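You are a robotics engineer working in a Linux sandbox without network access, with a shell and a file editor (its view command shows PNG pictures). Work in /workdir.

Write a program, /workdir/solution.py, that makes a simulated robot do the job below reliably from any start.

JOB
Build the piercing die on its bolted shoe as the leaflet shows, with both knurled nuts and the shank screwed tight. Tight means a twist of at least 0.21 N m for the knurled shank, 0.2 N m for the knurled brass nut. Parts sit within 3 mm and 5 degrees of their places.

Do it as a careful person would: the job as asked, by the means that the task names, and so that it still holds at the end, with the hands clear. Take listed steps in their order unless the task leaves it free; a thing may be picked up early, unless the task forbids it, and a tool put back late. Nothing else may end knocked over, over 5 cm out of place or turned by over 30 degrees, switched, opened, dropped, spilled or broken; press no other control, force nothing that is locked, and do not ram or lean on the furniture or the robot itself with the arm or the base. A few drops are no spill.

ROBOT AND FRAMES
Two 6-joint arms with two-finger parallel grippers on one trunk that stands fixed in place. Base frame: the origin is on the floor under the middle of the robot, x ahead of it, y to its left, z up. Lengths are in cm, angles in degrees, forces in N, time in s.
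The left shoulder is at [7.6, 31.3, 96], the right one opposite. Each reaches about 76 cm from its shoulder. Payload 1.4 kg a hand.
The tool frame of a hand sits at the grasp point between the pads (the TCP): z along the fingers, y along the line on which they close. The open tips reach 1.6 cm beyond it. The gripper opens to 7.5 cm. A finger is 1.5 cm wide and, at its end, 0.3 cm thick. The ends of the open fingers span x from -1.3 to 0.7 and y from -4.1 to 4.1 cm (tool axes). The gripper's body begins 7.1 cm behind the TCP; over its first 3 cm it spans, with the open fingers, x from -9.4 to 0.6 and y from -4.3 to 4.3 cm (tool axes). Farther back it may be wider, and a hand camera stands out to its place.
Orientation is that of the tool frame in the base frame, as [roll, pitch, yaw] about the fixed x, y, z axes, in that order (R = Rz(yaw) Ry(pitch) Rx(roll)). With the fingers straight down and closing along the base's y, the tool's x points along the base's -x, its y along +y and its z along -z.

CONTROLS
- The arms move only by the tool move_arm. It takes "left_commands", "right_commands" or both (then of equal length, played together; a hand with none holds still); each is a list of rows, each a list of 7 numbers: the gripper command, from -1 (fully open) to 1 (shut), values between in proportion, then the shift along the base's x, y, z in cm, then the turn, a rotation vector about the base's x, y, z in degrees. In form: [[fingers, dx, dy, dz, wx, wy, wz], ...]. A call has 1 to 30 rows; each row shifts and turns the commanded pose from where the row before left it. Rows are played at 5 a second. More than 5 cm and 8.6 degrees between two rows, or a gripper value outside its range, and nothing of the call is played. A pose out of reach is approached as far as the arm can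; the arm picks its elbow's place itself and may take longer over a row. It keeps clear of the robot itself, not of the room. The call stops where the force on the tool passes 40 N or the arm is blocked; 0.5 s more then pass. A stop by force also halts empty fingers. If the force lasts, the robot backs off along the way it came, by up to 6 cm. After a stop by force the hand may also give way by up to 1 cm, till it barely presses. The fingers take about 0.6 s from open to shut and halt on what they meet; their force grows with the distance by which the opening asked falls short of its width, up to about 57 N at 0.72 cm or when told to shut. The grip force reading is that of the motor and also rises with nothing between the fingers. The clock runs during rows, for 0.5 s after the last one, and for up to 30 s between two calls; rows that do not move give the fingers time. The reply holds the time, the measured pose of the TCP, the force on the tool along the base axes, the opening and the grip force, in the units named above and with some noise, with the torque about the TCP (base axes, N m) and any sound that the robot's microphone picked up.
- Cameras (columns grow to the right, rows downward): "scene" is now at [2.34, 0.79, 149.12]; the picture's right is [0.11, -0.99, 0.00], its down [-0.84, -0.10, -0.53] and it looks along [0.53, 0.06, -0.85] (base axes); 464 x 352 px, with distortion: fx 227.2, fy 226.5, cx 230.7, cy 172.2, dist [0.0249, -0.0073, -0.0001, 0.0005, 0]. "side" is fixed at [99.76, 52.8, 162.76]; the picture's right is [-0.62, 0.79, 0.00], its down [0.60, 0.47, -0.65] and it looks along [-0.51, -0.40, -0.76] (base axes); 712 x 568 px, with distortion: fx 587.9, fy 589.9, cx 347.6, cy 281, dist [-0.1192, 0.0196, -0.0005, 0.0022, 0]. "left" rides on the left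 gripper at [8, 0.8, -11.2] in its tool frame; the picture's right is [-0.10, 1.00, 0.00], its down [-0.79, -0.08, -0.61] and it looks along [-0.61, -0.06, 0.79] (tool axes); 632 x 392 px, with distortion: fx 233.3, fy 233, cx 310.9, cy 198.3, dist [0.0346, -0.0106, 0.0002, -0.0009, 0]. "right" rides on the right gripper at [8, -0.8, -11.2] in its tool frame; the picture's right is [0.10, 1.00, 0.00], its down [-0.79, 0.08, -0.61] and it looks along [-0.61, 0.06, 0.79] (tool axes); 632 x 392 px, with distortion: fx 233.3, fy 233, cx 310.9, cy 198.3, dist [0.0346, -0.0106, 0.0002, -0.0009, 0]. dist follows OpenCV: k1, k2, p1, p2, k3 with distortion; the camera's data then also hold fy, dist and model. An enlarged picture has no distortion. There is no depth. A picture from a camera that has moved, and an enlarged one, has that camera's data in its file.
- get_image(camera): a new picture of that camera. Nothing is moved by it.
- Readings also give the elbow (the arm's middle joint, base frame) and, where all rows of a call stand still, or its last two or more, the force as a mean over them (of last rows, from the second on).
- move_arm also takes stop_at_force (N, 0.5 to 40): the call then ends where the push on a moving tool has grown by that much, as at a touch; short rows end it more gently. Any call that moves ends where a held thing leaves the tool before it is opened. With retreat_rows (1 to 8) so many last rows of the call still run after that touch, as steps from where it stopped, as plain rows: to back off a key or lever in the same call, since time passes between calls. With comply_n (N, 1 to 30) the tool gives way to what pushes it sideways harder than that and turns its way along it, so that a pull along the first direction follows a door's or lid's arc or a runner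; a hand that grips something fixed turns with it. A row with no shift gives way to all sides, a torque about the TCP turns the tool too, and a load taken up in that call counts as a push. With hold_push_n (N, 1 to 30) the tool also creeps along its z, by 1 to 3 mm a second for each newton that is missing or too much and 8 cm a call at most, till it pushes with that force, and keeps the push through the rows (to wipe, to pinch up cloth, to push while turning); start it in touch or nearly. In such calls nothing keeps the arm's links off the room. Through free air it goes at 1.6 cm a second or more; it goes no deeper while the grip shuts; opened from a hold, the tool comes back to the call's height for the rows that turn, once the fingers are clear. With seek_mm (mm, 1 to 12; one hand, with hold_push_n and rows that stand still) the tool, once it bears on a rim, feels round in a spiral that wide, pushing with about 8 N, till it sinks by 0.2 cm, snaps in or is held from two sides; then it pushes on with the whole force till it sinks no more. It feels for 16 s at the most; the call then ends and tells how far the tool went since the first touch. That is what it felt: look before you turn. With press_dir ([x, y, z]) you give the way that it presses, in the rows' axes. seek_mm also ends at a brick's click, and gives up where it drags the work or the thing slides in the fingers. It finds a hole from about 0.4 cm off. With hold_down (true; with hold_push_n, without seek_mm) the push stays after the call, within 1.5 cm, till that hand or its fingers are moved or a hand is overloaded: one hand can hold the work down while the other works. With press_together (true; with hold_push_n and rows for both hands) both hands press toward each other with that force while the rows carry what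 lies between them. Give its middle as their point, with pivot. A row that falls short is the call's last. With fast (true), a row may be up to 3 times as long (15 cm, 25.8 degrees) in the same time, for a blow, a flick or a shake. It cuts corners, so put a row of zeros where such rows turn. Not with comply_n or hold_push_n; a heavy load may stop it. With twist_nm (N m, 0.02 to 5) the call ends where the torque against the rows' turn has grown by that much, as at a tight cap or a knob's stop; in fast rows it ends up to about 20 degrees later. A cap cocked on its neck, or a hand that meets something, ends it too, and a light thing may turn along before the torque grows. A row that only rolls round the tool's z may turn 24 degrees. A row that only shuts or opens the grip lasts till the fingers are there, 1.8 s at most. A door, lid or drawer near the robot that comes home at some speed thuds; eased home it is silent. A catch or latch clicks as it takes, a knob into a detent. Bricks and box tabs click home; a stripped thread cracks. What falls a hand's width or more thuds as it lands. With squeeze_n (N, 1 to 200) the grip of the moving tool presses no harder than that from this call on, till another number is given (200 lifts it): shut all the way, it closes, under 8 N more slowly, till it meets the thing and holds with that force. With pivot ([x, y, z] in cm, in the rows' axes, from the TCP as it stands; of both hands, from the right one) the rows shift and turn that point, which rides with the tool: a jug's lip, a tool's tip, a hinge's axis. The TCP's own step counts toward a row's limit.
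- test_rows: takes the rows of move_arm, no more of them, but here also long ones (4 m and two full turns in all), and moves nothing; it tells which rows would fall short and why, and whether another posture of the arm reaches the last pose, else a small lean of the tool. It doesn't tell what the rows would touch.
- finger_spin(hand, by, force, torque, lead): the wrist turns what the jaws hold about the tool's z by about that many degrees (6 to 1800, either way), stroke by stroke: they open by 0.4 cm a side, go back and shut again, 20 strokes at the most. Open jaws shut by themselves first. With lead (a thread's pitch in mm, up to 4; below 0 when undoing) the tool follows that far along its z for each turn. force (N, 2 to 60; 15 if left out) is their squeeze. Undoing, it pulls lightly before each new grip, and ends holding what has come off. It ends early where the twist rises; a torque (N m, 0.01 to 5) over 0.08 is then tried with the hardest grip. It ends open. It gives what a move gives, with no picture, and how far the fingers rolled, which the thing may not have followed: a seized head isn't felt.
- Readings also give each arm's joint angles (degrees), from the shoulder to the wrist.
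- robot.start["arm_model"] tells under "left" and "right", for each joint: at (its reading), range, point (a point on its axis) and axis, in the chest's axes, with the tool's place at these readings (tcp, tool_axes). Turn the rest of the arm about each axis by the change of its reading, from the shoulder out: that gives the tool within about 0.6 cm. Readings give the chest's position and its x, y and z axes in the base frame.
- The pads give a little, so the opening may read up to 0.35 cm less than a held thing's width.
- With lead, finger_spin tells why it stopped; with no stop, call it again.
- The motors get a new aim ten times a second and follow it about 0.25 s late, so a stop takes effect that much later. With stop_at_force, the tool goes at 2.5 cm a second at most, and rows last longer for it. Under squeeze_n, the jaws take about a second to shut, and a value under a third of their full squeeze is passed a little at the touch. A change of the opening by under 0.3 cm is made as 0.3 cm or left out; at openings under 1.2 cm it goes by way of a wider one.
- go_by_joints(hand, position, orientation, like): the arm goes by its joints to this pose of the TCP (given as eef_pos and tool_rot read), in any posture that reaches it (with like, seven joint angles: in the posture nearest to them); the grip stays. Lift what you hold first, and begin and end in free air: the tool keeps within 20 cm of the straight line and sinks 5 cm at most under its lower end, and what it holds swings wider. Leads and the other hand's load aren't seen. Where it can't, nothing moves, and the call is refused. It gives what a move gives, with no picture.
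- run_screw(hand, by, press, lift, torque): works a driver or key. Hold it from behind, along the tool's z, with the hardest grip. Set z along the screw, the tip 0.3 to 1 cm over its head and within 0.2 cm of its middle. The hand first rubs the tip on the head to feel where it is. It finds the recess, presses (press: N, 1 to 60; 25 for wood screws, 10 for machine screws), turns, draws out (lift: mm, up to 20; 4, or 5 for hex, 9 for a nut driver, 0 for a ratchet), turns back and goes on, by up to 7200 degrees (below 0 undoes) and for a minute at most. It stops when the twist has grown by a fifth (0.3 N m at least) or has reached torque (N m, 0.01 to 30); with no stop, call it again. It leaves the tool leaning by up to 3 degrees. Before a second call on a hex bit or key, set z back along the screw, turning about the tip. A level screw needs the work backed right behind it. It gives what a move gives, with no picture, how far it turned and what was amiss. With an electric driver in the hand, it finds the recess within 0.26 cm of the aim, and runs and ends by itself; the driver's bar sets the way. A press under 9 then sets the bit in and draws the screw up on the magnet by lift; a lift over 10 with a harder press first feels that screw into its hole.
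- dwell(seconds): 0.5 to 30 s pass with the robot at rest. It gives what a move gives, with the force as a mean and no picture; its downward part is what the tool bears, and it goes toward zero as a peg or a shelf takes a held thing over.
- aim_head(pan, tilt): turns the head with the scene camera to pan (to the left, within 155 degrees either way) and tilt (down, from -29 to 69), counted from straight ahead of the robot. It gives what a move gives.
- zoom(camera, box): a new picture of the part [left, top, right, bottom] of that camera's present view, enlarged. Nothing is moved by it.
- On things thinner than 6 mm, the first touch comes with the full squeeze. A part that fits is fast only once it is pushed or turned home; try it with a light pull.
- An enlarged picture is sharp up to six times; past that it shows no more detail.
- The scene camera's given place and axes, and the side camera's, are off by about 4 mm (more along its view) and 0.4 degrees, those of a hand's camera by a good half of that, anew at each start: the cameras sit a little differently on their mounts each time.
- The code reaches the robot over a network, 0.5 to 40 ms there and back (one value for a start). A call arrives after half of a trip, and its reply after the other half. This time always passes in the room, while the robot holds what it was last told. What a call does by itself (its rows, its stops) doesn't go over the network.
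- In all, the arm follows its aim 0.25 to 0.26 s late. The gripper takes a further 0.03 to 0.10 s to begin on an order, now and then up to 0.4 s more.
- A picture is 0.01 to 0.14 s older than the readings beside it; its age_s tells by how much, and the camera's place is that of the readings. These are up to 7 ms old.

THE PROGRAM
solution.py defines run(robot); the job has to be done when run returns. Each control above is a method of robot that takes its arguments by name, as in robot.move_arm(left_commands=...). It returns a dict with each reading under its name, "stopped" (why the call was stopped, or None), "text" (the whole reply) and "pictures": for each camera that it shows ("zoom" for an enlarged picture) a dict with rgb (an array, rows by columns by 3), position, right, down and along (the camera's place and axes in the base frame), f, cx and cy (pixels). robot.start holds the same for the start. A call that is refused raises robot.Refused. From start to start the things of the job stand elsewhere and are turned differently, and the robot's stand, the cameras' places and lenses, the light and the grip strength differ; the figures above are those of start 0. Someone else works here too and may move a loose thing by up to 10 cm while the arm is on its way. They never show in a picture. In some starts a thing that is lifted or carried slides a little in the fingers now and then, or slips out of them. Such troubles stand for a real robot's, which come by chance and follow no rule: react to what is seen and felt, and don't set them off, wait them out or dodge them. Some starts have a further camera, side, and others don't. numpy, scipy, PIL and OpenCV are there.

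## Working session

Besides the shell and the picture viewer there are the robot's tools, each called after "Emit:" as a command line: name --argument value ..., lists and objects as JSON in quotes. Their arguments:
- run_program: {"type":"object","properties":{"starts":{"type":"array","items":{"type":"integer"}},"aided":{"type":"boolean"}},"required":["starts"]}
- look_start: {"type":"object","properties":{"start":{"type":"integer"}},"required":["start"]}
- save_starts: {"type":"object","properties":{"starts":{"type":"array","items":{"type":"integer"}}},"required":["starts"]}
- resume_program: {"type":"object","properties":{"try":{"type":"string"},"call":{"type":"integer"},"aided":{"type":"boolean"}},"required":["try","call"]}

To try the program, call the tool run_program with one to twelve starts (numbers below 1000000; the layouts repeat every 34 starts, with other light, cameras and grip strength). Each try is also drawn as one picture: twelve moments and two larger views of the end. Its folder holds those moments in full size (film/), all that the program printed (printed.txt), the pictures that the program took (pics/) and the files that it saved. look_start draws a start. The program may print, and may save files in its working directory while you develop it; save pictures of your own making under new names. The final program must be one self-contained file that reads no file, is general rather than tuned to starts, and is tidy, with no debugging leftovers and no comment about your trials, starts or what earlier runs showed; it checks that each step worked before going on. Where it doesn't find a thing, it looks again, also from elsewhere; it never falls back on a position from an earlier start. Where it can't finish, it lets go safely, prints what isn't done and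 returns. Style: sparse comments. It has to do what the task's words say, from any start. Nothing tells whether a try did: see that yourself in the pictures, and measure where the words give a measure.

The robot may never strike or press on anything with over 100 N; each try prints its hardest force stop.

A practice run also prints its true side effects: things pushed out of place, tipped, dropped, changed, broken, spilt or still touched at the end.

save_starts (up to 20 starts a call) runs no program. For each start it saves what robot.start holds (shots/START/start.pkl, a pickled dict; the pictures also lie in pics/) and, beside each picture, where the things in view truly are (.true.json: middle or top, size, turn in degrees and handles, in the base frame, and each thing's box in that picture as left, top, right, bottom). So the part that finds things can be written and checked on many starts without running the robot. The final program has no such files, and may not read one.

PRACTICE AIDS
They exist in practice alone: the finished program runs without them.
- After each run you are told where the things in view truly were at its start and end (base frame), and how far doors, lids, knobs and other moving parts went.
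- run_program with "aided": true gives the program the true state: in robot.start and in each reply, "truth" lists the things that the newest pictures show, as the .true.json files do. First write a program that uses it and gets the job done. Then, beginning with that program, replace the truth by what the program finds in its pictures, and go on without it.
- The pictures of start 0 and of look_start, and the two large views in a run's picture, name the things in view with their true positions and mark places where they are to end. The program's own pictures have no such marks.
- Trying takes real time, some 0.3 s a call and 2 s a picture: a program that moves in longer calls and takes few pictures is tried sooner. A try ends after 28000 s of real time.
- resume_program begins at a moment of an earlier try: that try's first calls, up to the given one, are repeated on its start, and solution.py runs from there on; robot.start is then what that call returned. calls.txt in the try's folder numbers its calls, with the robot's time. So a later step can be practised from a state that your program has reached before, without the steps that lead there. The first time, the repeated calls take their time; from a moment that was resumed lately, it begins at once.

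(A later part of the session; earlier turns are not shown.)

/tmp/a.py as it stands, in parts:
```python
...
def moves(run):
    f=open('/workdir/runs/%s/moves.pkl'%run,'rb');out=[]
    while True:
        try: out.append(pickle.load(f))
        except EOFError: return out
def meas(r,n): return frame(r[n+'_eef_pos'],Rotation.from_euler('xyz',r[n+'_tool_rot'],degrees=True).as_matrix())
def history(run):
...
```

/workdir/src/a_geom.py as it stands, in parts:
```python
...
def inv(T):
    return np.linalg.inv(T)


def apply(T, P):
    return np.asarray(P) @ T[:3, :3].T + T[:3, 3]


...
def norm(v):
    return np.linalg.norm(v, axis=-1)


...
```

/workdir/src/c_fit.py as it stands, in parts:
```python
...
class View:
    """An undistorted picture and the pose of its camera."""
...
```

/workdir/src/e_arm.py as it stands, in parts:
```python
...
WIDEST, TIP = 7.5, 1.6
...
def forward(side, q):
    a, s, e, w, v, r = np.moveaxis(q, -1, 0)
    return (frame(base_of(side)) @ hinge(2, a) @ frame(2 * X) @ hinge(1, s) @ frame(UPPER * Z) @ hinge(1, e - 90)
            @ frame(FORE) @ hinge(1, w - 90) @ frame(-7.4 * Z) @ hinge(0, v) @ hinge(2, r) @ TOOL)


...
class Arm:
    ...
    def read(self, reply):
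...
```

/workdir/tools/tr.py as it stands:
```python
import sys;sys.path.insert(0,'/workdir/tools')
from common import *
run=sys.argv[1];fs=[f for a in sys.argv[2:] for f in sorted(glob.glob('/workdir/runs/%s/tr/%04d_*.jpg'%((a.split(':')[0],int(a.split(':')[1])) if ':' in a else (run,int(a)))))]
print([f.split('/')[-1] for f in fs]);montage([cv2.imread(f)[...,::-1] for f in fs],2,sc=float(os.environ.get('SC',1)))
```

```bash
cd /workdir; grep -v "found \|checkpoint" runs/013_start0/log.txt | awk '$1+0>=589 && $1+0<=676' | cut -c1-210
```

```text
589 797   check punch 0.63 [-0.    0.    0.12 -0.03 -0.08  0.  ] hand [ 0.07  0.13  0.06  0.05 -0.01  0.02]
589 797 PUNCH 1.6 left cost 4.6 tilt -25 [62.96 37.99 74.6 ] [-0. -0.  1.] final
590 801       move [ 1  1  1 -1  1 -1] lag [-0.02  0.03  0.56 -0.08  0.1   0.03] bias [ 0.05  0.24 -0.49  0.48  0.01  0.02] play [0.21 1.01 0.46 0.5  0.42 0.3 ]
591 801   look punch 0.92 body [ 0.53  0.28  0.   -0.31  0.14 -0.  ] hand [-0.17 -0.08 -0.24  0.    0.03  0.  ]
592 802       move [ 1  1 -1  1 -1 -1] lag [ 0.1  -0.88  2.23 -1.12 -0.01 -0.38] bias [-0.03  0.71 -1.58  1.17  0.02  0.28] play [0.21 1.   0.42 0.48 0.42 0.3 ]
593 802   look punch 0.68 body [ 0.08 -0.    0.    0.5   0.64 -0.  ] hand [-0.71  0.03 -0.03 -0.03  0.07  0.01]
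594 803       move [ 0  1 -1  0  1 -1] lag [ 0.04  0.23 -1.42  1.08  0.22  0.11] bias [-0.03  0.63 -1.1   1.17 -0.08  0.23] play [0.21 1.   0.44 0.48 0.43 0.3 ]
595 804       move [ 0  0 -1  1  0 -1] lag [ 0.09 -2.63  5.9  -2.7  -0.07 -0.05] bias [-0.03  0.63 -2.94  2.53 -0.08  0.26] play [0.21 1.   0.39 0.44 0.43 0.3 ]
595 804 TROUBLE 
596 810       move [ 1 -1  1  1 -1  1] lag [ 0.14  0.91 -2.89  2.44 -0.19  0.28] bias [-0.16 -0.03 -1.11  0.54  0.08  0.01] play [0.21 0.97 0.36 0.45 0.43 0.3 ]
609 811 survey for []
609 811 PUNCH 1.6 left cost 4.8 tilt -30 [62.84 37.97 74.61] [ 0.01 -0.01  1.  ] final
610 819       move [-1  1 -1 -1  1 -1] lag [-0.12 -0.02 -1.57  1.05  0.37 -0.05] bias [-0.05 -0.01 -0.06 -0.32 -0.24  0.05] play [0.21 0.97 0.37 0.44 0.43 0.3 ]
611 819   look punch 0.97 body [ 0.39  0.26  0.   -0.18  0.08 -0.  ] hand [-0.14 -0.09 -0.17 -0.    0.02  0.  ]
612 820       move [ 1  1 -1  1 -1 -1] lag [ 0.07  0.08 -0.85  0.34 -0.27  0.14] bias [-0.09 -0.05  0.3  -0.49 -0.1  -0.02] play [0.21 0.97 0.38 0.45 0.44 0.3 ]
613 820   look punch 0.96 body [ 0.    0.    0.   -0.56  0.37  0.  ] hand [-0.03 -0.02 -0.    0.05 -0.03 -0.  ]
614 821       move [ 1  1 -1 -1 -1  0] lag [-0.17  0.05  0.25 -0.   -0.19 -0.05] bias [-0.09 -0.05  0.3  -0.49 -0.1  -0.02] play [0.21 0.97 0.38 0.45 0.44 0.3 ]
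615 822       move [ 0  0  0  1 -1 -1] lag [ 0.02 -0.35 -0.09 -0.45 -0.15  0.04] bias [-0.09 -0.05  0.3  -0.33 -0.04 -0.03] play [0.21 0.97 0.38 0.44 0.44 0.3 ]
616 823       move [-1  0  0 -1  1  1] lag [-0.3   0.09  0.58 -0.15  0.06  0.21] bias [ 0.07 -0.05  0.3  -0.28 -0.06 -0.11] play [0.22 0.97 0.38 0.44 0.45 0.31]
617 824       move [ 1  0  0  1 -1 -1] lag [ 0.08 -0.17  0.73 -0.97 -0.16 -0.12] bias [ 0.04 -0.05  0.3  -0.03 -0.02 -0.07] play [0.23 0.97 0.38 0.42 0.45 0.31]
617 824   before grip [-0.12  0.04  0.18 -0.22  0.53  0.16]
618 825   gripped 0.0 28.9 [ 0.23  0.07  0.83 -0.11 -0.3   0.2 ]
619 826       move [ 0 -1 -1  1  0  0] lag [ 0.06  0.76 -0.36  0.31  0.09  0.05] bias [ 0.04 -0.36  0.42 -0.12 -0.02 -0.07] play [0.23 0.92 0.38 0.42 0.45 0.31]
619 826 TROUBLE 
620 832       move [ 1 -1  1  1 -1  1] lag [ 0.1  -0.52  0.85 -0.17 -0.19  0.12] bias [-0.06  0.02 -0.12  0.01  0.15 -0.17] play [0.23 0.93 0.39 0.42 0.45 0.32]
633 834 survey for []
633 834 PUNCH 1.6 left cost 6.0 tilt -20 [62.97 38.57 74.61] [0.02 0.01 1.  ] final
634 839       move [-1  1 -1 -1 -1  1] lag [-0.06  0.17 -0.58  0.86  0.18  0.29] bias [-0.01 -0.11  0.27 -0.69 -0.01 -0.43] play [0.23 0.93 0.4  0.41 0.45 0.32]
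635 839   look punch 0.76 body [ 0.39  0.34 -0.   -0.72  0.67 -0.  ] hand [-0.14 -0.12  0.02  0.05 -0.04 -0.  ]
636 840       move [ 1  1 -1  1 -1 -1] lag [-0.12 -0.49  1.32 -0.54  0.06 -0.02] bias [ 0.09  0.18 -0.42 -0.33 -0.06 -0.41] play [0.22 0.92 0.39 0.4  0.45 0.32]
637 840   look punch 0.49 body [ 0.07  0.04 -0.   -0.18  0.56 -0.  ] hand [-0.68 -0.42  0.01 -0.05  0.04 -0.01]
637 840   look punch 0.58 body [-0.04 -0.02 -0.    0.4   0.1   0.  ] hand [ 0.09  0.04  0.04 -0.04 -0.02 -0.  ]
637 840   look punch 0.44 body [-0.03 -0.05  0.   -0.04  0.44  0.  ] hand [ 0.06  0.13 -0.04  0.03 -0.05  0.  ]
637 840   look punch 0.04 body [ 0.02  0.03 -0.   -0.03  0.02  0.  ] hand [-0.05 -0.07  0.   -0.01  0.01  0.  ]
637 840 PUNCH 1.6 left cost 7.2 tilt -30 [64.33 39.54 74.6 ] [ 0.   -0.01  1.  ] final
638 843       move [ 1  1  1 -1 -1 -1] lag [-0.02 -0.07 -0.44  0.17 -0.04 -0.28] bias [ 0.11  0.22 -0.21 -0.44 -0.03 -0.21] play [0.22 0.92 0.38 0.4  0.45 0.32]
639 843   look punch 0.91 body [-0.83 -0.56 -0.    0.42  0.77 -0.  ] hand [ 0.1   0.07  0.06 -0.03 -0.09  0.  ]
640 844       move [-1 -1  1 -1  1  1] lag [-0.18 -1.    0.33 -1.14  0.15 -0.31] bias [ 0.24  0.68 -0.34  0.18 -0.12 -0.02] play [0.23 0.99 0.38 0.41 0.46 0.31]
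641 844   look punch 0.92 body [ 0.02 -0.01  0.01  0.66 -0.06  0.  ] hand [-0.12  0.08 -0.13 -0.05  0.03  0.  ]
642 845       move [-1 -1  0 -1  1 -1] lag [ 0.15 -0.05 -0.06 -0.42  0.14  0.07] bias [ 0.17  0.7  -0.34  0.33 -0.17 -0.05] play [0.23 1.   0.38 0.41 0.46 0.31]
643 846       move [ 1  1  1 -1  1  1] lag [ 0.07 -0.02  0.54 -0.36  0.07  0.07] bias [ 0.17  0.7  -0.34  0.33 -0.17 -0.05] play [0.23 1.   0.38 0.41 0.46 0.31]
644 847       move [-1  0  0  1  1  1] lag [-0.09  0.07  0.36 -0.67  0.13  0.04] bias [ 0.21  0.7  -0.34  0.56 -0.22 -0.06] play [0.23 1.   0.38 0.38 0.46 0.31]
645 848       move [-1  0  0 -1  1  1] lag [ 0.12  0.02  0.51  0.5   0.12 -0.08] bias [ 0.17  0.7  -0.34  0.43 -0.26 -0.04] play [0.23 1.   0.38 0.37 0.47 0.31]
646 849       move [ 1  0  1 -1 -1 -1] lag [ 0.23  0.07 -0.64  0.75 -0.08  0.19] bias [ 0.08  0.7  -0.13  0.25 -0.23 -0.09] play [0.24 1.   0.38 0.36 0.47 0.3 ]
646 849   before grip [-0.01 -0.01 -0.2   0.51  0.11 -0.02]
647 850   gripped 1.16 57.2 [-0.02 -0.01 -0.27  0.47  0.18  0.02]
648 851       move [ 0 -1 -1  1  0  0] lag [ 0.09  0.26 -0.19  0.51 -0.04 -0.03] bias [ 0.08  0.7  -0.13  0.25 -0.23 -0.09] play [0.24 1.   0.38 0.36 0.47 0.3 ]
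649 855       move [-1  1  1 -1 -1 -1] lag [ 0.05  0.6  -0.39  0.21 -0.14  0.14] bias [ 0.03  0.26  0.13  0.07 -0.11 -0.22] play [0.24 1.01 0.38 0.36 0.47 0.3 ]
651 855   seat look 0.81 0.85 0.96 held [-0. -0.  0.  0.  0. -0.] hand [ 0.05  0.13  0.15 -0.08  0.   -0.01]
652 857       move [-1 -1  1 -1  1  1] lag [-0.13  0.29 -0.15 -0.08  0.06  0.04] bias [ 0.11  0.14  0.19  0.11 -0.14 -0.24] play [0.24 0.99 0.38 0.36 0.47 0.3 ]
654 857   seat look 0.83 0.84 0.95 held [ 0.    0.   -0.02  0.05 -0.03  0.  ] hand [ 0.01  0.06 -0.01  0.01 -0.05  0.05]
654 857   hover [ 0.03  0.15  0.27 -0.03 -0.33  0.15] 5.7
655 859       move [ 0  1  0  0 -1  1] lag [-0.05  0.09 -0.43  0.35  0.03 -0.17] bias [ 0.11  0.11  0.19  0.11 -0.16 -0.18] play [0.24 1.   0.38 0.36 0.47 0.29]
656 860       move [ 0 -1  0  0  0  1] lag [-0.05 -0.11  0.1  -0.03 -0.04  0.04] bias [ 0.11  0.14  0.19  0.11 -0.16 -0.19] play [0.24 1.   0.38 0.36 0.47 0.3 ]
657 861       move [ 0  0  0  0  0 -1] lag [-0.04 -0.04 -0.14  0.14 -0.08  0.22] bias [ 0.11  0.14  0.19  0.11 -0.16 -0.25] play [0.24 1.   0.38 0.36 0.47 0.28]
658 861       move [0 0 0 0 0 1] lag [-0.08  0.02 -0.1   0.09  0.09 -0.12] bias [ 0.11  0.14  0.19  0.11 -0.16 -0.22] play [0.24 1.   0.38 0.36 0.47 0.28]
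659 862       move [ 0 -1  0  0  0  0] lag [-0.09 -0.23  0.21 -0.09 -0.01  0.11] bias [ 0.11  0.19  0.19  0.11 -0.16 -0.22] play [0.24 1.01 0.38 0.36 0.47 0.28]
659 862   steered [ 0.02 -0.02 -0.09 -0.4   1.14  2.34] 2.0
661 862   seat look 0.83 0.84 0.98 held [ 0.    0.   -0.   -0.01  0.03  0.  ] hand [-0.   -0.01 -0.    0.06 -0.02  0.09]
661 862   hover [ 0.01 -0.02 -0.1  -0.35  1.15  2.43] 1.9
662 864       move [ 0  0  0  0  0 -1] lag [ 0.   -0.08 -0.07  0.07 -0.07 -0.33] bias [ 0.11  0.19  0.19  0.11 -0.16 -0.14] play [0.24 1.01 0.38 0.36 0.47 0.3 ]
663 864       move [ 0 -1  0  0  0 -1] lag [ 0.04  0.27 -0.18  0.22 -0.04 -0.17] bias [ 0.11  0.13  0.19  0.11 -0.16 -0.1 ] play [0.24 1.   0.38 0.36 0.47 0.3 ]
664 865       move [ 0  1  0  0  0 -1] lag [-0.04  0.06  0.07 -0.07  0.04 -0.13] bias [ 0.11  0.12  0.19  0.11 -0.16 -0.07] play [0.24 1.01 0.38 0.36 0.47 0.3 ]
664 865   steered [ 0.02 -0.03  0.1  -0.46  0.03  0.92] 0.9
666 865   seat look 0.82 0.82 0.97 held [-0.   -0.    0.01  0.03 -0.01  0.  ] hand [0.02 0.02 0.02 0.04 0.02 0.12]
666 865   hover [ 0.06 -0.02  0.12 -0.4   0.04  1.03] 1.1
667 868       move [0 1 0 0 0 0] lag [-0.02  0.07 -0.09  0.32 -0.07 -0.06] bias [ 0.11  0.12  0.19  0.11 -0.16 -0.07] play [0.24 1.01 0.38 0.36 0.47 0.3 ]
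667 868   dipped [-0.06 -0.   -0.68 -0.25  0.82  1.09]
668 870       move [-1  1  1 -1  1 -1] lag [-0.08  0.31  0.57 -0.91  0.21 -0.03] bias [ 0.11  0.12  0.19  0.11 -0.16 -0.07] play [0.24 1.01 0.38 0.36 0.47 0.3 ]
668 870   lowered [ 0.03 -0.03  0.39 -0.07  0.03  0.02] 
669 871       move [ 0  1  1 -1  1  0] lag [-0.18  0.86  0.95 -1.8   0.63  0.12] bias [ 0.11  0.12  0.19  0.11 -0.16 -0.07] play [0.24 1.01 0.38 0.36 0.47 0.3 ]
669 871   lowered [ 0.01 -0.16  0.38 -0.48 -0.06 -0.11] 
670 872       move [-1  1  1 -1  1  1] lag [-0.57  0.59  0.04 -0.55  1.93  0.33] bias [ 0.11  0.12  0.19  0.11 -0.16 -0.07] play [0.24 1.01 0.38 0.36 0.47 0.3 ]
670 872   lowered [-0.05 -0.23  0.35 -0.26  0.04  0.01] 
671 873       move [ 1  1 -1  1  0 -1] lag [-0.09  1.26 -0.38 -0.07  0.35  0.21] bias [ 0.11  0.12  0.19  0.11 -0.16 -0.07] play [0.24 1.01 0.38 0.36 0.47 0.3 ]
671 873   lowered [-0.   -0.07  0.43 -0.52  0.59 -0.11] 
672 874       move [ 1  1  1 -1 -1 -1] lag [-0.27  0.09  1.01 -1.59  1.62  0.24] bias [ 0.11  0.12  0.19  0.11 -0.16 -0.07] play [0.24 1.01 0.38 0.36 0.47 0.3 ]
672 874   lowered [-0.05 -0.42  0.37 -3.05  0.55  0.03] 
673 875       move [-1 -1  1 -1  1  1] lag [-0.33  0.56  0.5  -1.12  1.32  0.14] bias [ 0.11  0.12  0.19  0.11 -0.16 -0.07] play [0.24 1.01 0.38 0.36 0.47 0.3 ]
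673 875   lowered [ 0.04 -0.35  0.38 -1.12 -1.32 -0.06] 
674 877       move [ 0 -1 -1  1  0  0] lag [-0.06  0.13 -0.45  0.48  0.29 -0.06] bias [ 0.11  0.07  0.39 -0.18 -0.16 -0.07] play [0.24 1.   0.39 0.37 0.47 0.3 ]
675 877   check punch 0.86 [-0.03  0.01  0.17  0.52 -0.46 -0.  ] hand [ 0.13  0.18 -0.07 -0.05  0.16  0.12]
675 877 DISC 0 right cost 4.6 tilt 35 [ 63.   -11.06  74.  ] [ 0. -0.  1.] final
676 882       move [ 1 -1  1  1  1 -1] lag [-0.1   0.41  0.39  0.33  0.19 -0.08] bias [ 0.2  -0.22  0.13 -0.44 -0.33  0.  ] play [0.24 1.   0.39 0.37 0.47 0.3 ]
```

```bash
cd /workdir; grep -v "   move\|checkpoint" runs/013_start1/log.txt | awk '$1+0>=190 && $1+0<=345' | cut -c1-210
```

```text
192 236   seat look 0.81 0.83 0.88 held [-0.02 -0.    0.01  0.06 -0.02  0.  ] hand [ 0.02  0.06  0.02  0.14 -0.02  0.  ]
192 236   hover [-0.28 -0.05  0.   -0.09  0.53  0.02] 4.8
193 237   steered [ 0.04  0.05  0.12 -0.08 -0.21  0.86] 0.7
194 239   dipped [-0.1  -0.02 -0.6  -0.33  0.3   0.86]
195 240   lowered [-0.03 -0.01  0.04 -0.07  0.1  -0.  ] 
197 242   check spacer 0.83 [-0.01 -0.06  0.04  0.17  0.12 -0.  ] hand [ 0.06 -0.06 -0.01 -0.03  0.11 -0.01]
197 242 SHOVE stripper left [65.74 11.3  75.8 ] [59.24 15.05 75.8 ] [ 0.48 -0.15 -0.87]
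216 268 survey for ['stripper']
216 268   found stripper 0.99 [61.75 14.13 74.  ] [0. 0. 1.]
216 268 SHOVE stripper left [67.57 17.89 75.8 ] [60.07 17.89 75.8 ] [ 0.49 -0.1  -0.87]
234 290 survey for ['stripper']
234 290   found stripper 0.99 [60.96 13.99 74.  ] [0. 0. 1.]
234 290 SHOVE stripper left [65.15 15.04 75.8 ] [60.82 17.54 75.8 ] [ 0.49 -0.12 -0.87]
252 311 survey for ['stripper']
252 311   found stripper 1.00 [60.59 14.16 74.  ] [0. 0. 1.]
252 311 SHOVE stripper left [64.57 15.51 75.8 ] [60.24 18.01 75.8 ] [ 0.49 -0.11 -0.87]
270 332 survey for ['stripper']
270 332   found stripper 1.01 [60.23 14.32 74.  ] [0. 0. 1.]
270 332 SHOVE stripper left [64.   15.73 75.98] [57.51 19.48 75.98] [ 0.49 -0.11 -0.87]
288 354 survey for ['stripper']
288 354   found stripper 1.02 [59.84 14.45 74.  ] [0. 0. 1.]
288 354 SHOVE stripper left [63.59 14.98 75.98] [58.59 14.98 75.98] [ 0.48 -0.13 -0.87]
306 376 survey for ['stripper']
306 376   found stripper 1.03 [59.34 14.46 74.  ] [0. 0. 1.]
306 376 SHOVE stripper left [60.49  7.3  75.98] [60.49 12.3  75.98] [ 0.47 -0.18 -0.87]
324 398 survey for ['stripper']
324 398   found stripper 1.04 [59.21 16.75 74.  ] [0. 0. 1.]
324 398 STRIPPER 0 left cost 6.2 tilt -30 [59.21 16.75 74.  ] [0. 0. 1.] [31.  0. 74.]
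326 406   look stripper 1.08 body [ 0.28  0.28  0.   -0.01 -0.01  0.24] hand [-0.13 -0.17 -0.03  0.11  0.14 -0.02]
328 407   look stripper 1.08 body [-0.01 -0.01 -0.   -0.01 -0.   -0.09] hand [0.08 0.17 0.02 0.03 0.01 0.03]
331 410   before grip [-0.06 -0.03 -0.05 -1.08 -0.39  0.15]
332 412   gripped 4.56 58.1 [-0.37 -0.   -0.03 -1.02  0.32  0.06]
337 420   set down [ 0.07 -0.12  0.07 -0.35  0.08  0.04]
338 421 STRIPPER 0 right cost 0.0 tilt 0 [31.07 -0.13 74.  ] [0. 0. 1.] final
341 432   look stripper 1.05 body [0.16 0.24 0.   0.01 0.01 0.28] hand [-0.06 -0.1  -0.19 -0.04 -0.07 -0.  ]
343 433   look stripper 1.05 body [-0.01  0.01  0.    0.01  0.02  0.13] hand [ 0.15 -0.11 -0.   -0.05 -0.12 -0.01]
345 435   before grip [-0.04 -0.02 -0.02 -0.4   0.32 -0.01]
```

```bash
cd /workdir; cat > /tmp/h.py <<'E'
exec(open('/tmp/a.py').read().split("if __name__")[0])
np.set_printoptions(precision=2,suppress=True,linewidth=250)
for h in history('013_start1'):
    if 242<=h['t']<=310:
        T=forward(1 if h['n']=='left' else -1,h['q']);A=forward(1 if h['n']=='left' else -1,h['aims'][-1])
        print(h['n'][0],'%.0f'%h['t'],len(h['aims'])-1,'tip',apply(T,TIP*Z),'aim',apply(A,TIP*Z),'lag',h['aims'][-1]-h['q'],'q',h['q'].round(),'F',h['force'])
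E
python3 /tmp/h.py; grep -h "found stripper" runs/013_start1/log.txt | head -2; SC=.5 python3 tools/tr.py 013_start1 216 234
```

```text
r 242 4 tip [ 45.56 -10.87  80.62] aim [ 46.1  -10.78  81.64] lag [-0.23 -0.99 -0.69  0.42  0.02 -0.09] q [ 27.  31. 104.  22. -11. -28.] F [-2.7 -2.6 -3.9]
r 248 21 tip [  9.1  -52.48  98.46] aim [  9.03 -52.17  98.73] lag [-0.37 -0.59 -0.03  0.67  0.44  0.23] q [-82.  -1. 101.  80.   0.   0.] F [ 0.9 -1.7  0.3]
l 254 27 tip [66.66  9.76 76.78] aim [66.67  9.95 75.68] lag [ 0.1   2.   -1.91  0.79  0.27  0.42] q [-14.  72.  43.  36.  -1.  85.] F [-17.1   5.    2.2]
l 256 6 tip [67.5  10.89 73.81] aim [67.83 11.37 72.71] lag [ 0.22  1.7  -0.98 -0.82  0.92  0.34] q [-13.  76.  41.  34.  -0.  86.] F [-8.8  1.7  3.5]
l 256 1 tip [67.29 10.51 73.99] aim [67.78 10.16 75.21] lag [-0.17 -0.08 -2.21  1.39 -0.11 -0.04] q [-14.  75.  44.  32.  -0.  86.] F [16.  -3.8 -4.4]
l 260 16 tip [61.8  14.36 74.62] aim [61.74 14.49 75.16] lag [ 0.3  -0.85  0.48  0.12 -0.58 -0.72] q [-11.  57.  79.  14.  -1.  84.] F [ 8.5 -3.2 -1.7]
l 261 3 tip [62.36 14.   76.93] aim [63.03 13.8  78.41] lag [-0.32 -1.04 -1.06  0.72  0.81  0.3 ] q [-11.  56.  75.  20.  -1.  84.] F [-7.3  3.3 -0.7]
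l 267 24 tip [ 8.72 52.96 98.93] aim [ 8.72 52.42 99.05] lag [-0.31 -0.55  0.36  0.8   0.21  0.2 ] q [83. -0. 99. 80.  1. -1.] F [3.3 7.3 3.6]
l 276 25 tip [68.92 16.16 76.95] aim [68.95 15.76 76.17] lag [-0.37  1.97 -2.41  0.98  0.09  0.55] q [-8. 73. 41. 37. -2. 85.] F [-9.1  0.8  2.3]
l 278 7 tip [69.22 17.13 73.74] aim [69.2  17.46 72.44] lag [ 0.12  2.43 -2.47  0.86  0.6  -0.31] q [-8. 76. 41. 33. -0. 85.] F [-7.5  0.6  3.7]
l 279 1 tip [69.37 17.05 74.72] aim [69.57 16.73 75.44] lag [-0.22 -0.55 -0.19  0.04 -0.16 -0.23] q [-7. 76. 39. 35. -1. 85.] F [-15.3   1.2   0.5]
l 283 17 tip [62.37 16.91 74.59] aim [62.02 16.7  74.71] lag [-0.41 -0.56  0.47  0.56  0.48  0.09] q [-9. 56. 81. 12.  0. 86.] F [ 8.7 -0.6 -1.7]
l 284 3 tip [62.84 17.12 76.61] aim [63.46 17.08 78.08] lag [ 0.08 -1.   -1.16  1.01 -0.13 -0.16] q [-8. 55. 79. 17. -0. 86.] F [-2.5  0.3 -2.8]
l 289 23 tip [ 9.09 52.79 98.86] aim [ 9.07 52.16 98.9 ] lag [ 0.03 -1.01  0.98  0.39 -0.3  -0.29] q [82.  0. 99. 81.  0.  0.] F [2.3 1.9 0.7]
l 298 25 tip [66.07 13.39 76.81] aim [66.5  13.43 76.14] lag [-0.01  1.79 -2.04  0.23  0.43  0.47] q [-11.  66.  55.  30.  -1.  86.] F [-4.7  0.6  1.3]
l 300 6 tip [67.15 14.61 73.88] aim [67.18 15.06 72.57] lag [ 0.19  1.64 -0.52 -0.65  0.74  0.28] q [-10.  70.  53.  27.   0.  86.] F [0.  0.6 1.9]
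l 301 1 tip [66.73 14.32 73.95] aim [66.89 13.95 75.04] lag [-0.26 -0.89 -0.53  0.87 -0.14 -0.32] q [-11.  69.  55.  27.   0.  86.] F [17.6 -3.9 -5. ]
l 304 11 tip [62.83 16.91 74.62] aim [63.11 16.97 75.32] lag [ 0.22 -0.66 -0.04 -0.09 -0.41 -0.47] q [-8. 58. 77. 15. -1. 84.] F [ 8.  -1.  -2.5]
l 305 3 tip [63.47 16.49 77.26] aim [64.06 16.28 78.62] lag [-0.27 -0.7  -1.66  1.49  0.54  0.24] q [-9. 56. 75. 19. -0. 84.] F [ 0.1 -0.1 -3.1]
16 9   found stripper 0.97 [62.74 13.55 74.  ] [0. 0. 1.]
216 268   found stripper 0.99 [61.75 14.13 74.  ] [0. 0. 1.]
['0216_survey.jpg', '0234_survey.jpg']
```

View /workdir/pics/m.png

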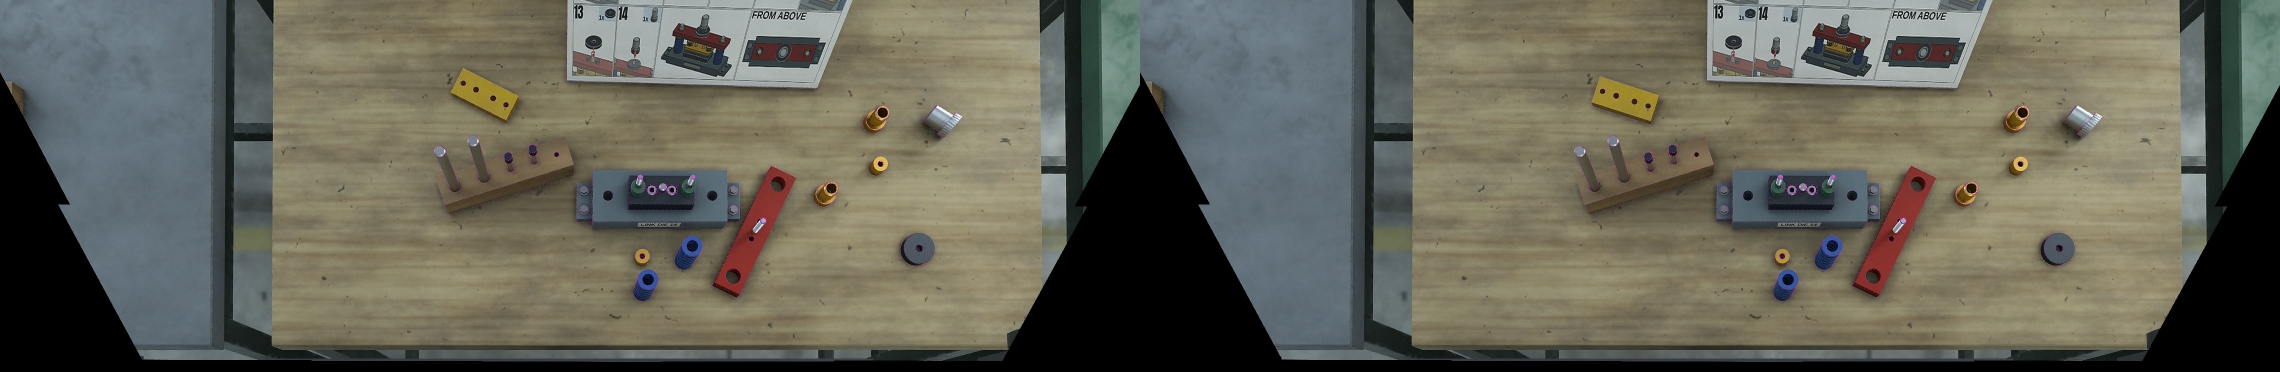

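```bash
cd /workdir; grep -v "   move\|found \|checkpoint" runs/013_start9/log.txt | awk '$1+0>=922 && $1+0<=1040' | cut -c1-170; cat > /tmp/h.py <<'E'
exec(open('/tmp/a.py').read().split("if __name__")[0])
np.set_printoptions(precision=2,suppress=True,linewidth=250)
import re
for s in (0,1,3,9):
    H=history('013_start%d'%s);T=np.array([h['t'] for h in H]);cur=None;out=[]
    for l in open('/workdir/runs/013_start%d/log.txt'%s):
        w=l.split()
        if len(w)>3 and w[2].isupper() and 'cost' in l: cur=[w[2],w[3],w[4],'tilt',w[8],'cost',w[6],None,None,0,0];out.append(cur)
        if 'gripped' in l: cur[7]=int(H[abs(T-float(w[1])).argmin()]['q'][2])
        if 'dipped' in l: cur[8]=int(H[abs(T-float(w[1])).argmin()]['q'][2])
        if 'probed' in l: cur[9]+=1
        if 'steered' in l: cur[10]+=1
    print(s,' | '.join('%s t%s e%s/%s p%d s%d'%(c[0][:3],c[4],c[7],c[8],c[9],c[10]) for c in out if c[8] and c[0]!='SHANK'))
E
python3 /tmp/h.py
```

```text
922 1061   check holder 0.98 [ 0.03  0.03 -0.04  0.14  0.23 -0.15] hand [ 0.12  0.1   0.04  0.06  0.05 -0.2 ]
922 1061 PUNCH -1.6 left cost 15.0 tilt 50 [63.93 19.37 74.6 ] [-0.   -0.01  1.  ] final
925 1074   look punch 0.70 body [ 0.11 -0.06 -0.   -0.43 -0.03 -0.  ] hand [-0.04  0.02  0.16  0.05  0.    0.  ]
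927 1075   look punch 0.66 body [ 0.    0.01  0.01 -0.03 -0.01 -0.  ] hand [ 0.01 -0.12 -0.06 -0.02  0.   -0.  ]
928 1076   before grip [-0.01  0.04  0.01  0.09  0.1   0.  ]
929 1077   gripped 1.14 53.2 [-0.02  0.06  0.06  0.13  0.07 -0.03]
933 1083   seat look 0.70 0.68 0.87 held [-0.   -0.01 -0.01  0.36 -0.02  0.  ] hand [ 0.09  0.12  0.54 -0.01 -0.81  0.14]
936 1085   seat look 0.68 0.74 0.78 held [ 0.   -0.01 -0.   -0.12  0.02  0.  ] hand [-0.2  -0.09 -0.57  0.11  0.49 -0.01]
936 1085   hover [ 0.11 -0.17  0.73 -0.48 -0.64  0.02] 3.9
941 1090   steered [ 0.09 -0.07  0.12 -0.28  0.41  1.42] 2.8
943 1090   seat look 0.74 0.76 0.89 held [ 0.   -0.01  0.01  0.08 -0.12  0.  ] hand [-0.02  0.18 -0.08  0.19  0.08 -0.02]
943 1090   hover [ 0.08  0.13  0.08 -0.01  0.38  1.4 ] 5.1
944 1092   steered [-0.01  0.02 -0.09 -0.27  0.05  0.45] 0.5
946 1092   seat look 0.72 0.72 0.86 held [-0.    0.01  0.    0.07 -0.01  0.  ] hand [0.02 0.03 0.02 0.04 0.01 0.05]
946 1092   hover [ 0.01  0.06 -0.07 -0.16  0.05  0.5 ] 1.8
950 1095   steered [-0.01  0.01 -0.07 -0.33  1.13  2.13] 1.0
951 1096   dipped [ 0.16 -0.06 -0.01 -0.54  0.63  2.24]
952 1098   dipped [ 0.54 -0.26 -0.04 -0.97 -0.12  2.22]
954 1098   seat look 0.72 0.72 0.84 held [-0.01  0.02 -0.    0.02 -0.17  0.  ] hand [ 0.06  0.05 -0.02  0.07 -0.06  0.08]
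954 1098   probed [ 0.61 -0.18 -0.06 -0.89 -0.35  2.3 ]
957 1100   seat look 0.69 0.69 0.88 held [-0.    0.03 -0.    0.2   0.04 -0.  ] hand [ 0.02 -0.   -0.02  0.02 -0.08  0.07]
957 1100   hover [ 0.67 -0.14 -0.03 -0.53 -0.5   2.35] 23.0
962 1104   steered [-0.01 -0.04  0.2  -0.49  0.25  1.35] 1.8
964 1104   seat look 0.71 0.72 0.88 held [ 0.   -0.05 -0.   -0.12 -0.05  0.  ] hand [-0.04 -0.01 -0.01  0.02  0.05 -0.02]
964 1104   hover [-0.02 -0.12  0.18 -0.6   0.26  1.33] 3.9
968 1108   steered [ 0.02  0.01  0.09 -0.23  0.72  2.11] 1.0
970 1108   seat look 0.73 0.74 0.89 held [-0.   -0.   -0.   -0.13 -0.07  0.  ] hand [ 0.01  0.   -0.01  0.01 -0.02  0.03]
970 1108   hover [ 0.03  0.    0.07 -0.35  0.64  2.14] 0.9
971 1110   dipped [ 0.15 -0.08 -0.1  -0.48  0.38  2.13]
972 1112   dipped [ 0.3  -0.23 -0.08 -0.85  0.04  2.05]
974 1112   seat look 0.66 0.66 0.84 held [-0.   -0.   -0.   -0.22 -0.03 -0.  ] hand [-0.02  0.01  0.02  0.    0.06 -0.02]
974 1112   probed [ 0.29 -0.21 -0.06 -0.99 -0.1   2.03]
977 1114   seat look 0.69 0.71 0.88 held [ 0.   -0.03 -0.01 -0.34 -0.03 -0.  ] hand [-0.03  0.03 -0.09  0.01  0.04  0.  ]
977 1114   hover [ 0.36 -0.32  0.23 -1.39 -0.17  1.96] 14.6
981 1118   steered [-0.03  0.01 -0.11 -0.73 -0.12  1.28] 0.8
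983 1118   seat look 0.68 0.67 0.89 held [-0.   -0.   -0.01 -0.21 -0.01 -0.  ] hand [ 0.06 -0.03  0.09 -0.01 -0.09 -0.01]
983 1118   hover [ 0.04 -0.04 -0.03 -0.96 -0.15  1.28] 2.3
988 1122   steered [ 0.02 -0.03  0.09 -1.13  0.25  2.26] 1.2
990 1122   seat look 0.71 0.71 0.88 held [-0.01  0.02  0.01  0.1  -0.08  0.  ] hand [-0.    0.01  0.01  0.06 -0.03  0.02]
990 1122   hover [ 0.02  0.02  0.1  -0.98  0.14  2.27] 1.3
991 1125   dipped [ 0.06 -0.06 -0.05 -1.13  0.02  2.2 ]
992 1126   dipped [ 0.24 -0.19 -0.09 -1.39 -0.31  2.13]
994 1126   seat look 0.66 0.66 0.86 held [-0.    0.05  0.    0.12  0.08 -0.  ] hand [-0.02  0.01  0.02 -0.02  0.01 -0.  ]
994 1126   probed [ 0.22 -0.1  -0.06 -1.2  -0.2   2.13]
997 1128   seat look 0.66 0.67 0.86 held [-0.    0.   -0.01  0.03  0.01 -0.  ] hand [-0.01  0.   -0.04 -0.    0.03 -0.02]
997 1128   hover [ 0.13 -0.04 -0.56 -0.89  0.21  2.14] 8.6
1001 1132   steered [-0.02  0.   -0.09 -0.96  0.27  2.16] 1.0
1003 1132   seat look 0.70 0.71 0.87 held [ 0.   -0.02  0.   -0.1  -0.02  0.  ] hand [ 0.02  0.   -0.06  0.04 -0.05  0.06]
1003 1132   hover [-0.   -0.03 -0.15 -1.02  0.2   2.21] 1.9
1008 1137   steered [ 0.03  0.07 -0.23 -0.88  0.37  2.97] 3.2
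1010 1137   seat look 0.70 0.69 0.87 held [-0.    0.   -0.01 -0.15  0.   -0.  ] hand [-0.01  0.    0.06  0.02  0.01  0.  ]
1010 1137   hover [ 0.03  0.07 -0.18 -0.96  0.42  2.97] 2.9
1014 1141   steered [-0.01 -0.03 -0.06 -1.3   0.64  3.18] 1.7
1015 1142   dipped [ 0.08 -0.08 -0.04 -1.42  0.36  3.19]
1016 1143   dipped [ 0.25 -0.18 -0.04 -1.58  0.12  3.19]
1018 1143   seat look 0.65 0.66 0.87 held [-0.    0.03 -0.    0.03 -0.01  0.  ] hand [-0.06 -0.01 -0.01 -0.02  0.06 -0.07]
1018 1143   probed [ 0.18 -0.13 -0.05 -1.37  0.17  3.12]
1021 1146   seat look 0.72 0.73 0.88 held [ 0.   -0.04 -0.   -0.31  0.04 -0.  ] hand [ 0.    0.01 -0.04 -0.01 -0.01  0.  ]
1021 1146   hover [ 0.27 -0.26  0.35 -2.03 -0.2   3.06] 10.3
1023 1148   steered [ 0.    0.    0.03 -1.28 -0.97  1.26] 1.4
1025 1148   seat look 0.71 0.72 0.88 held [-0.   -0.02 -0.   -0.02 -0.16  0.  ] hand [ 0.05  0.04  0.03  0.1  -0.02  0.07]
1025 1148   hover [ 0.06  0.03  0.07 -1.21 -1.16  1.33] 2.6
1029 1152   steered [ 0.03 -0.02  0.16 -1.4  -0.29  2.38] 1.3
1031 1152   seat look 0.72 0.73 0.87 held [-0.   -0.    0.    0.04  0.03 -0.  ] hand [-0.04 -0.   -0.05  0.   -0.   -0.03]
1031 1152   hover [-0.   -0.03  0.11 -1.35 -0.27  2.35] 1.5
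1034 1154   steered [ 0.03 -0.04  0.1  -1.33 -0.45  2.17] 1.5
1035 1156   dipped [ 0.06 -0.1  -0.1  -1.45 -0.46  2.09]
1036 1157   dipped [ 0.26 -0.22 -0.11 -1.62 -0.77  2.03]
1038 1157   seat look 0.66 0.66 0.84 held [-0.    0.04 -0.    0.16  0.05 -0.  ] hand [ 0.01 -0.01  0.06 -0.07 -0.03 -0.02]
1038 1157   probed [ 0.26 -0.13 -0.04 -1.3  -0.63  2.02]
0 BLO t0 e103/56 p0 s1 | BUT t0 e88/64 p0 s1 | BUT t0 e84/67 p0 s1 | PIN t0 e81/42 p0 s3 | SPA t10 e92/44 p1 s4 | SPA t0 e103/51 p0 s1 | STR t0 e60/53 p0 s1 | NUT t-5 e70/46 p0 s1 | NUT t0 e98/48 p0 s1 | PIL t30 e53/73 p0 s1 | PIL t30 e48/104 p0 s1 | SPR t25 e87/42 p0 s1 | SPR t0 e97/66 p0 s1 | BUS t25 e112/47 p0 s1 | BUS t0 e98/62 p0 s1 | HOL t0 e57/61 p0 s1 | PUN t25 e43/64 p0 s2 | PUN t-30 e47/73 p0 s2 | DIS t35 e51/57 p0 s1
1 BLO t40 e29/98 p0 s1 | BUT t0 e100/81 p0 s0 | BUT t0 e99/91 p0 s1 | PIN t30 e38/115 p0 s3 | SPA t0 e75/92 p0 s1 | SPA t25 e35/102 p0 s1 | STR t0 e84/81 p0 s1 | NUT t0 e45/82 p0 s0 | NUT t10 e115/81 p0 s0 | PIL t35 e44/123 p0 s1 | PIL t-15 e81/47 p0 s1 | SPR t0 e116/76 p0 s1 | SPR t5 e117/55 p0 s1 | BUS t0 e73/72 p0 s1 | BUS t-15 e32/58 p1 s2 | HOL t0 e109/65 p0 s1 | PUN t-20 e39/96 p0 s3 | PUN t40 e107/51 p0 s2 | DIS t0 e76/64 p0 s1
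3 BLO t15 e52/52 p0 s1 | BUT t0 e48/61 p0 s1 | BUT t-10 e41/78 p0 s0 | PIN t0 e113/54 p0 s3 | SPA t0 e63/67 p0 s1 | SPA t-5 e42/53 p0 s1 | STR t25 e119/61 p1 s4 | NUT t0 e118/60 p0 s1 | NUT t0 e103/51 p0 s1 | PIL t30 e73/37 p0 s1 | PIL t0 e66/55 p1 s2 | SPR t0 e92/73 p0 s1 | SPR t-10 e50/50 p0 s1 | BUS t0 e54/64 p0 s1 | BUS t30 e53/72 p0 s1 | HOL t0 e126/68 p0 s1 | PUN t40 e42/84 p0 s1 | PUN t-15 e59/34 p5 s18 | DIS t0 e92/69 p0 s1
9 BLO t-15 e43/37 p2 s6 | BUT t20 e90/39 p4 s9 | BUT t-15 e63/37 p0 s1 | PIN t30 e104/48 p1 s6 | SPA t-10 e56/38 p0 s1 | SPA t30 e36/47 p0 s1 | STR t-15 e57/48 p0 s1 | NUT t-10 e55/44 p1 s3 | NUT t25 e46/44 p0 s1 | PIL t45 e57/34 p0 s1 | PIL t30 e50/64 p0 s0 | SPR t-10 e58/50 p0 s1 | SPR t35 e75/45 p0 s1 | BUS t-10 e43/49 p0 s1 | BUS t35 e105/45 p0 s1 | HOL t0 e127/51 p0 s1 | PUN t50 e89/41 p10 s28 | PUN t-30 e83/44 p0 s3 | PUN t45 e86/56 p0 s3 | DIS t-20 e83/36 p0 s1
```

```bash
cd /workdir; ls runs/013_start0/pics | sed -n '1,6p'; ls runs/013_start0/pics | wc -l; sed -n '588,597p' runs/013_start0/calls.txt | cut -c1-150; cat runs/013_start0/pics/$(ls runs/013_start0/pics | grep json | sed -n 200p); SC=1 python3 tools/tr.py 013_start0 591 593 613 635
```

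```text
000_left.json
000_left.png
000_right.json
000_right.png
000_scene.json
000_scene.png
2240
588 796.8 s move_arm
589 796.9 s zoom
590 801.0 s move_arm
591 801.0 s zoom
592 802.5 s move_arm
593 802.5 s zoom
594 803.4 s move_arm
595 804.1 s move_arm
596 810.3 s move_arm
597 811.3 s aim_head
{"position": [2.48, -0.0, 149.22], "right": [0.0001, -1.0, 0.0], "down": [-0.8377, -0.0001, -0.5461], "along": [0.5461, 0.0, -0.8377], "f": 1111.6, "cx": 1096.5, "cy": 249.1, "age_s": 0.094}['0591_look.jpg', '0593_look.jpg', '0613_look.jpg', '0635_look.jpg']
```

View /workdir/pics/m.png

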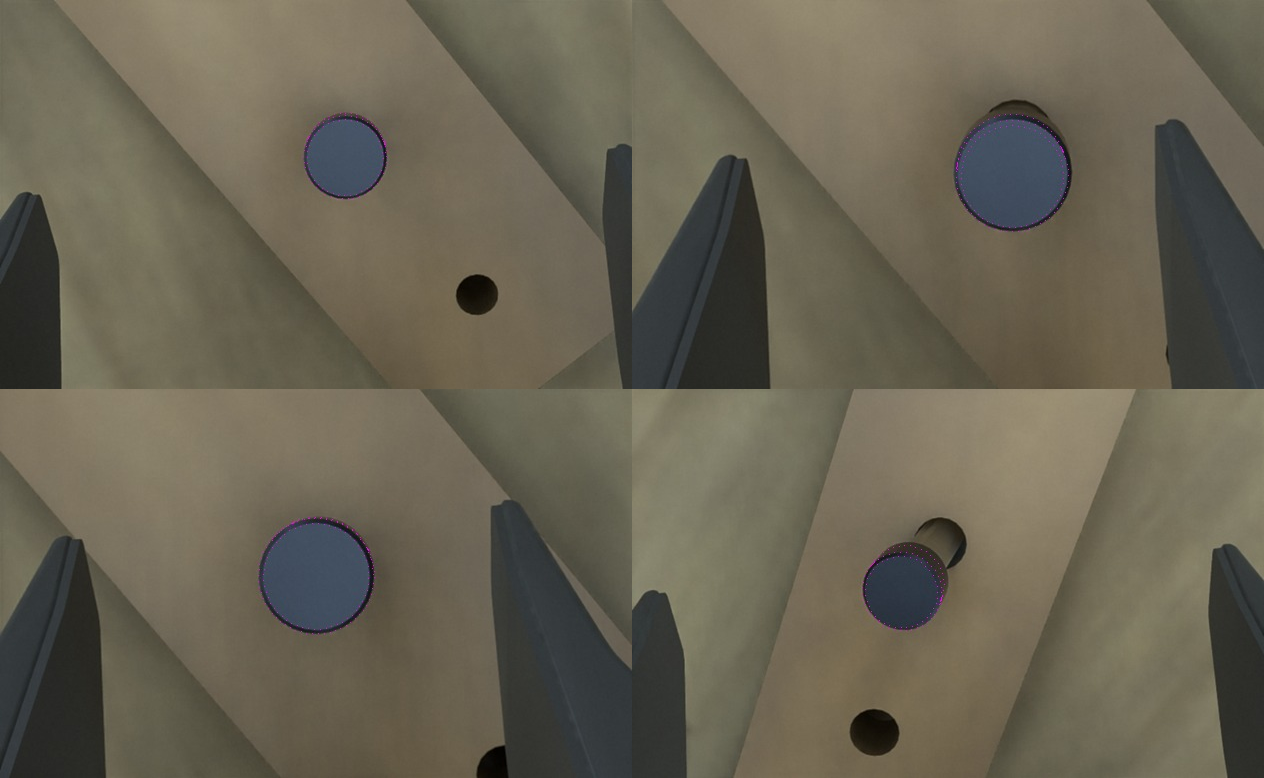

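```bash
cd /workdir; ls runs/013_start0/pics | sed -n '400,406p'; cat > /tmp/h.py <<'E'
exec(open('/tmp/a.py').read().split("if __name__")[0])
import json
np.set_printoptions(precision=2,suppress=True,linewidth=250)
for s in (0,9):
    run='013_start%d'%s;M=moves(run);calls=[l.split() for l in open('/workdir/runs/%s/calls.txt'%run) if l[0].isdigit()]
    fs=sorted(glob.glob('/workdir/runs/%s/pics/*.json'%run),key=lambda f:int(f.split('/')[-1].split('_')[0]));fs=[f for f in fs if not f.split('/')[-1].startswith('000')]
    print(len(fs),sum(c[3] in('zoom','get_image') for c in calls))
    st=pickle.load(open('/workdir/shots/%d/start.pkl'%s,'rb'));mount={n:inv(meas(st,n))@View(st['pictures'][n]).pose for n in('left','right')}
    k=i=0;D=[]
    for c in calls:
        if c[3] in('zoom','get_image'):
            j=json.load(open(fs[k]));k+=1
            if j['position'][2]<140:
                r=M[i-1][2];d=min((np.array(j['position'])-(meas(r,n)@mount[n])[:3,3] for n in mount),key=norm);D.append((int(c[0]),j['age_s'],*d,norm(d)))
        else: i+=1
    D=np.array(D);print(len(D),np.percentile(D[:,5],[50,90,99,100]));print(D[np.argsort(-D[:,5])[:8]]);print(D[(D[:,0]>588)&(D[:,0]<596)])
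E
python3 /tmp/h.py
```

```text
1337_zoom.png
1338_zoom.json
1338_zoom.png
1339_zoom.json
1339_zoom.png
1340_zoom.json
1340_zoom.png
1116 1116
960 [0.1  0.15 0.19 0.33]
[[2676.      0.1    -0.04    0.01    0.33    0.33]
 [ 429.      0.1     0.21    0.13    0.01    0.25]
 [2193.      0.11    0.07    0.23    0.06    0.24]
 [1799.      0.1    -0.16    0.09    0.16    0.24]
 [ 764.      0.1     0.02    0.23   -0.03    0.23]
 [ 791.      0.1     0.05    0.2    -0.09    0.22]
 [   4.      0.12   -0.04    0.22    0.02    0.22]
 [2675.      0.1    -0.01   -0.01    0.22    0.22]]
[[589.     0.08  -0.11  -0.02   0.01   0.11]
 [591.     0.08  -0.12  -0.    -0.01   0.12]
 [593.     0.09  -0.12   0.01   0.     0.12]]
1411 1411
1123 [0.15 0.3  0.33 0.39]
[[2608.      0.08   -0.05   -0.35    0.17    0.39]
 [1959.      0.07   -0.04   -0.35   -0.01    0.35]
 [1978.      0.07   -0.04   -0.34    0.      0.34]
 [3251.      0.09   -0.02   -0.34   -0.03    0.34]
 [1829.      0.07   -0.01   -0.34   -0.01    0.34]
 [3398.      0.08   -0.07   -0.33    0.01    0.34]
 [3399.      0.09   -0.07   -0.33    0.01    0.34]
 [1873.      0.07   -0.08   -0.33   -0.01    0.33]]
[]
```

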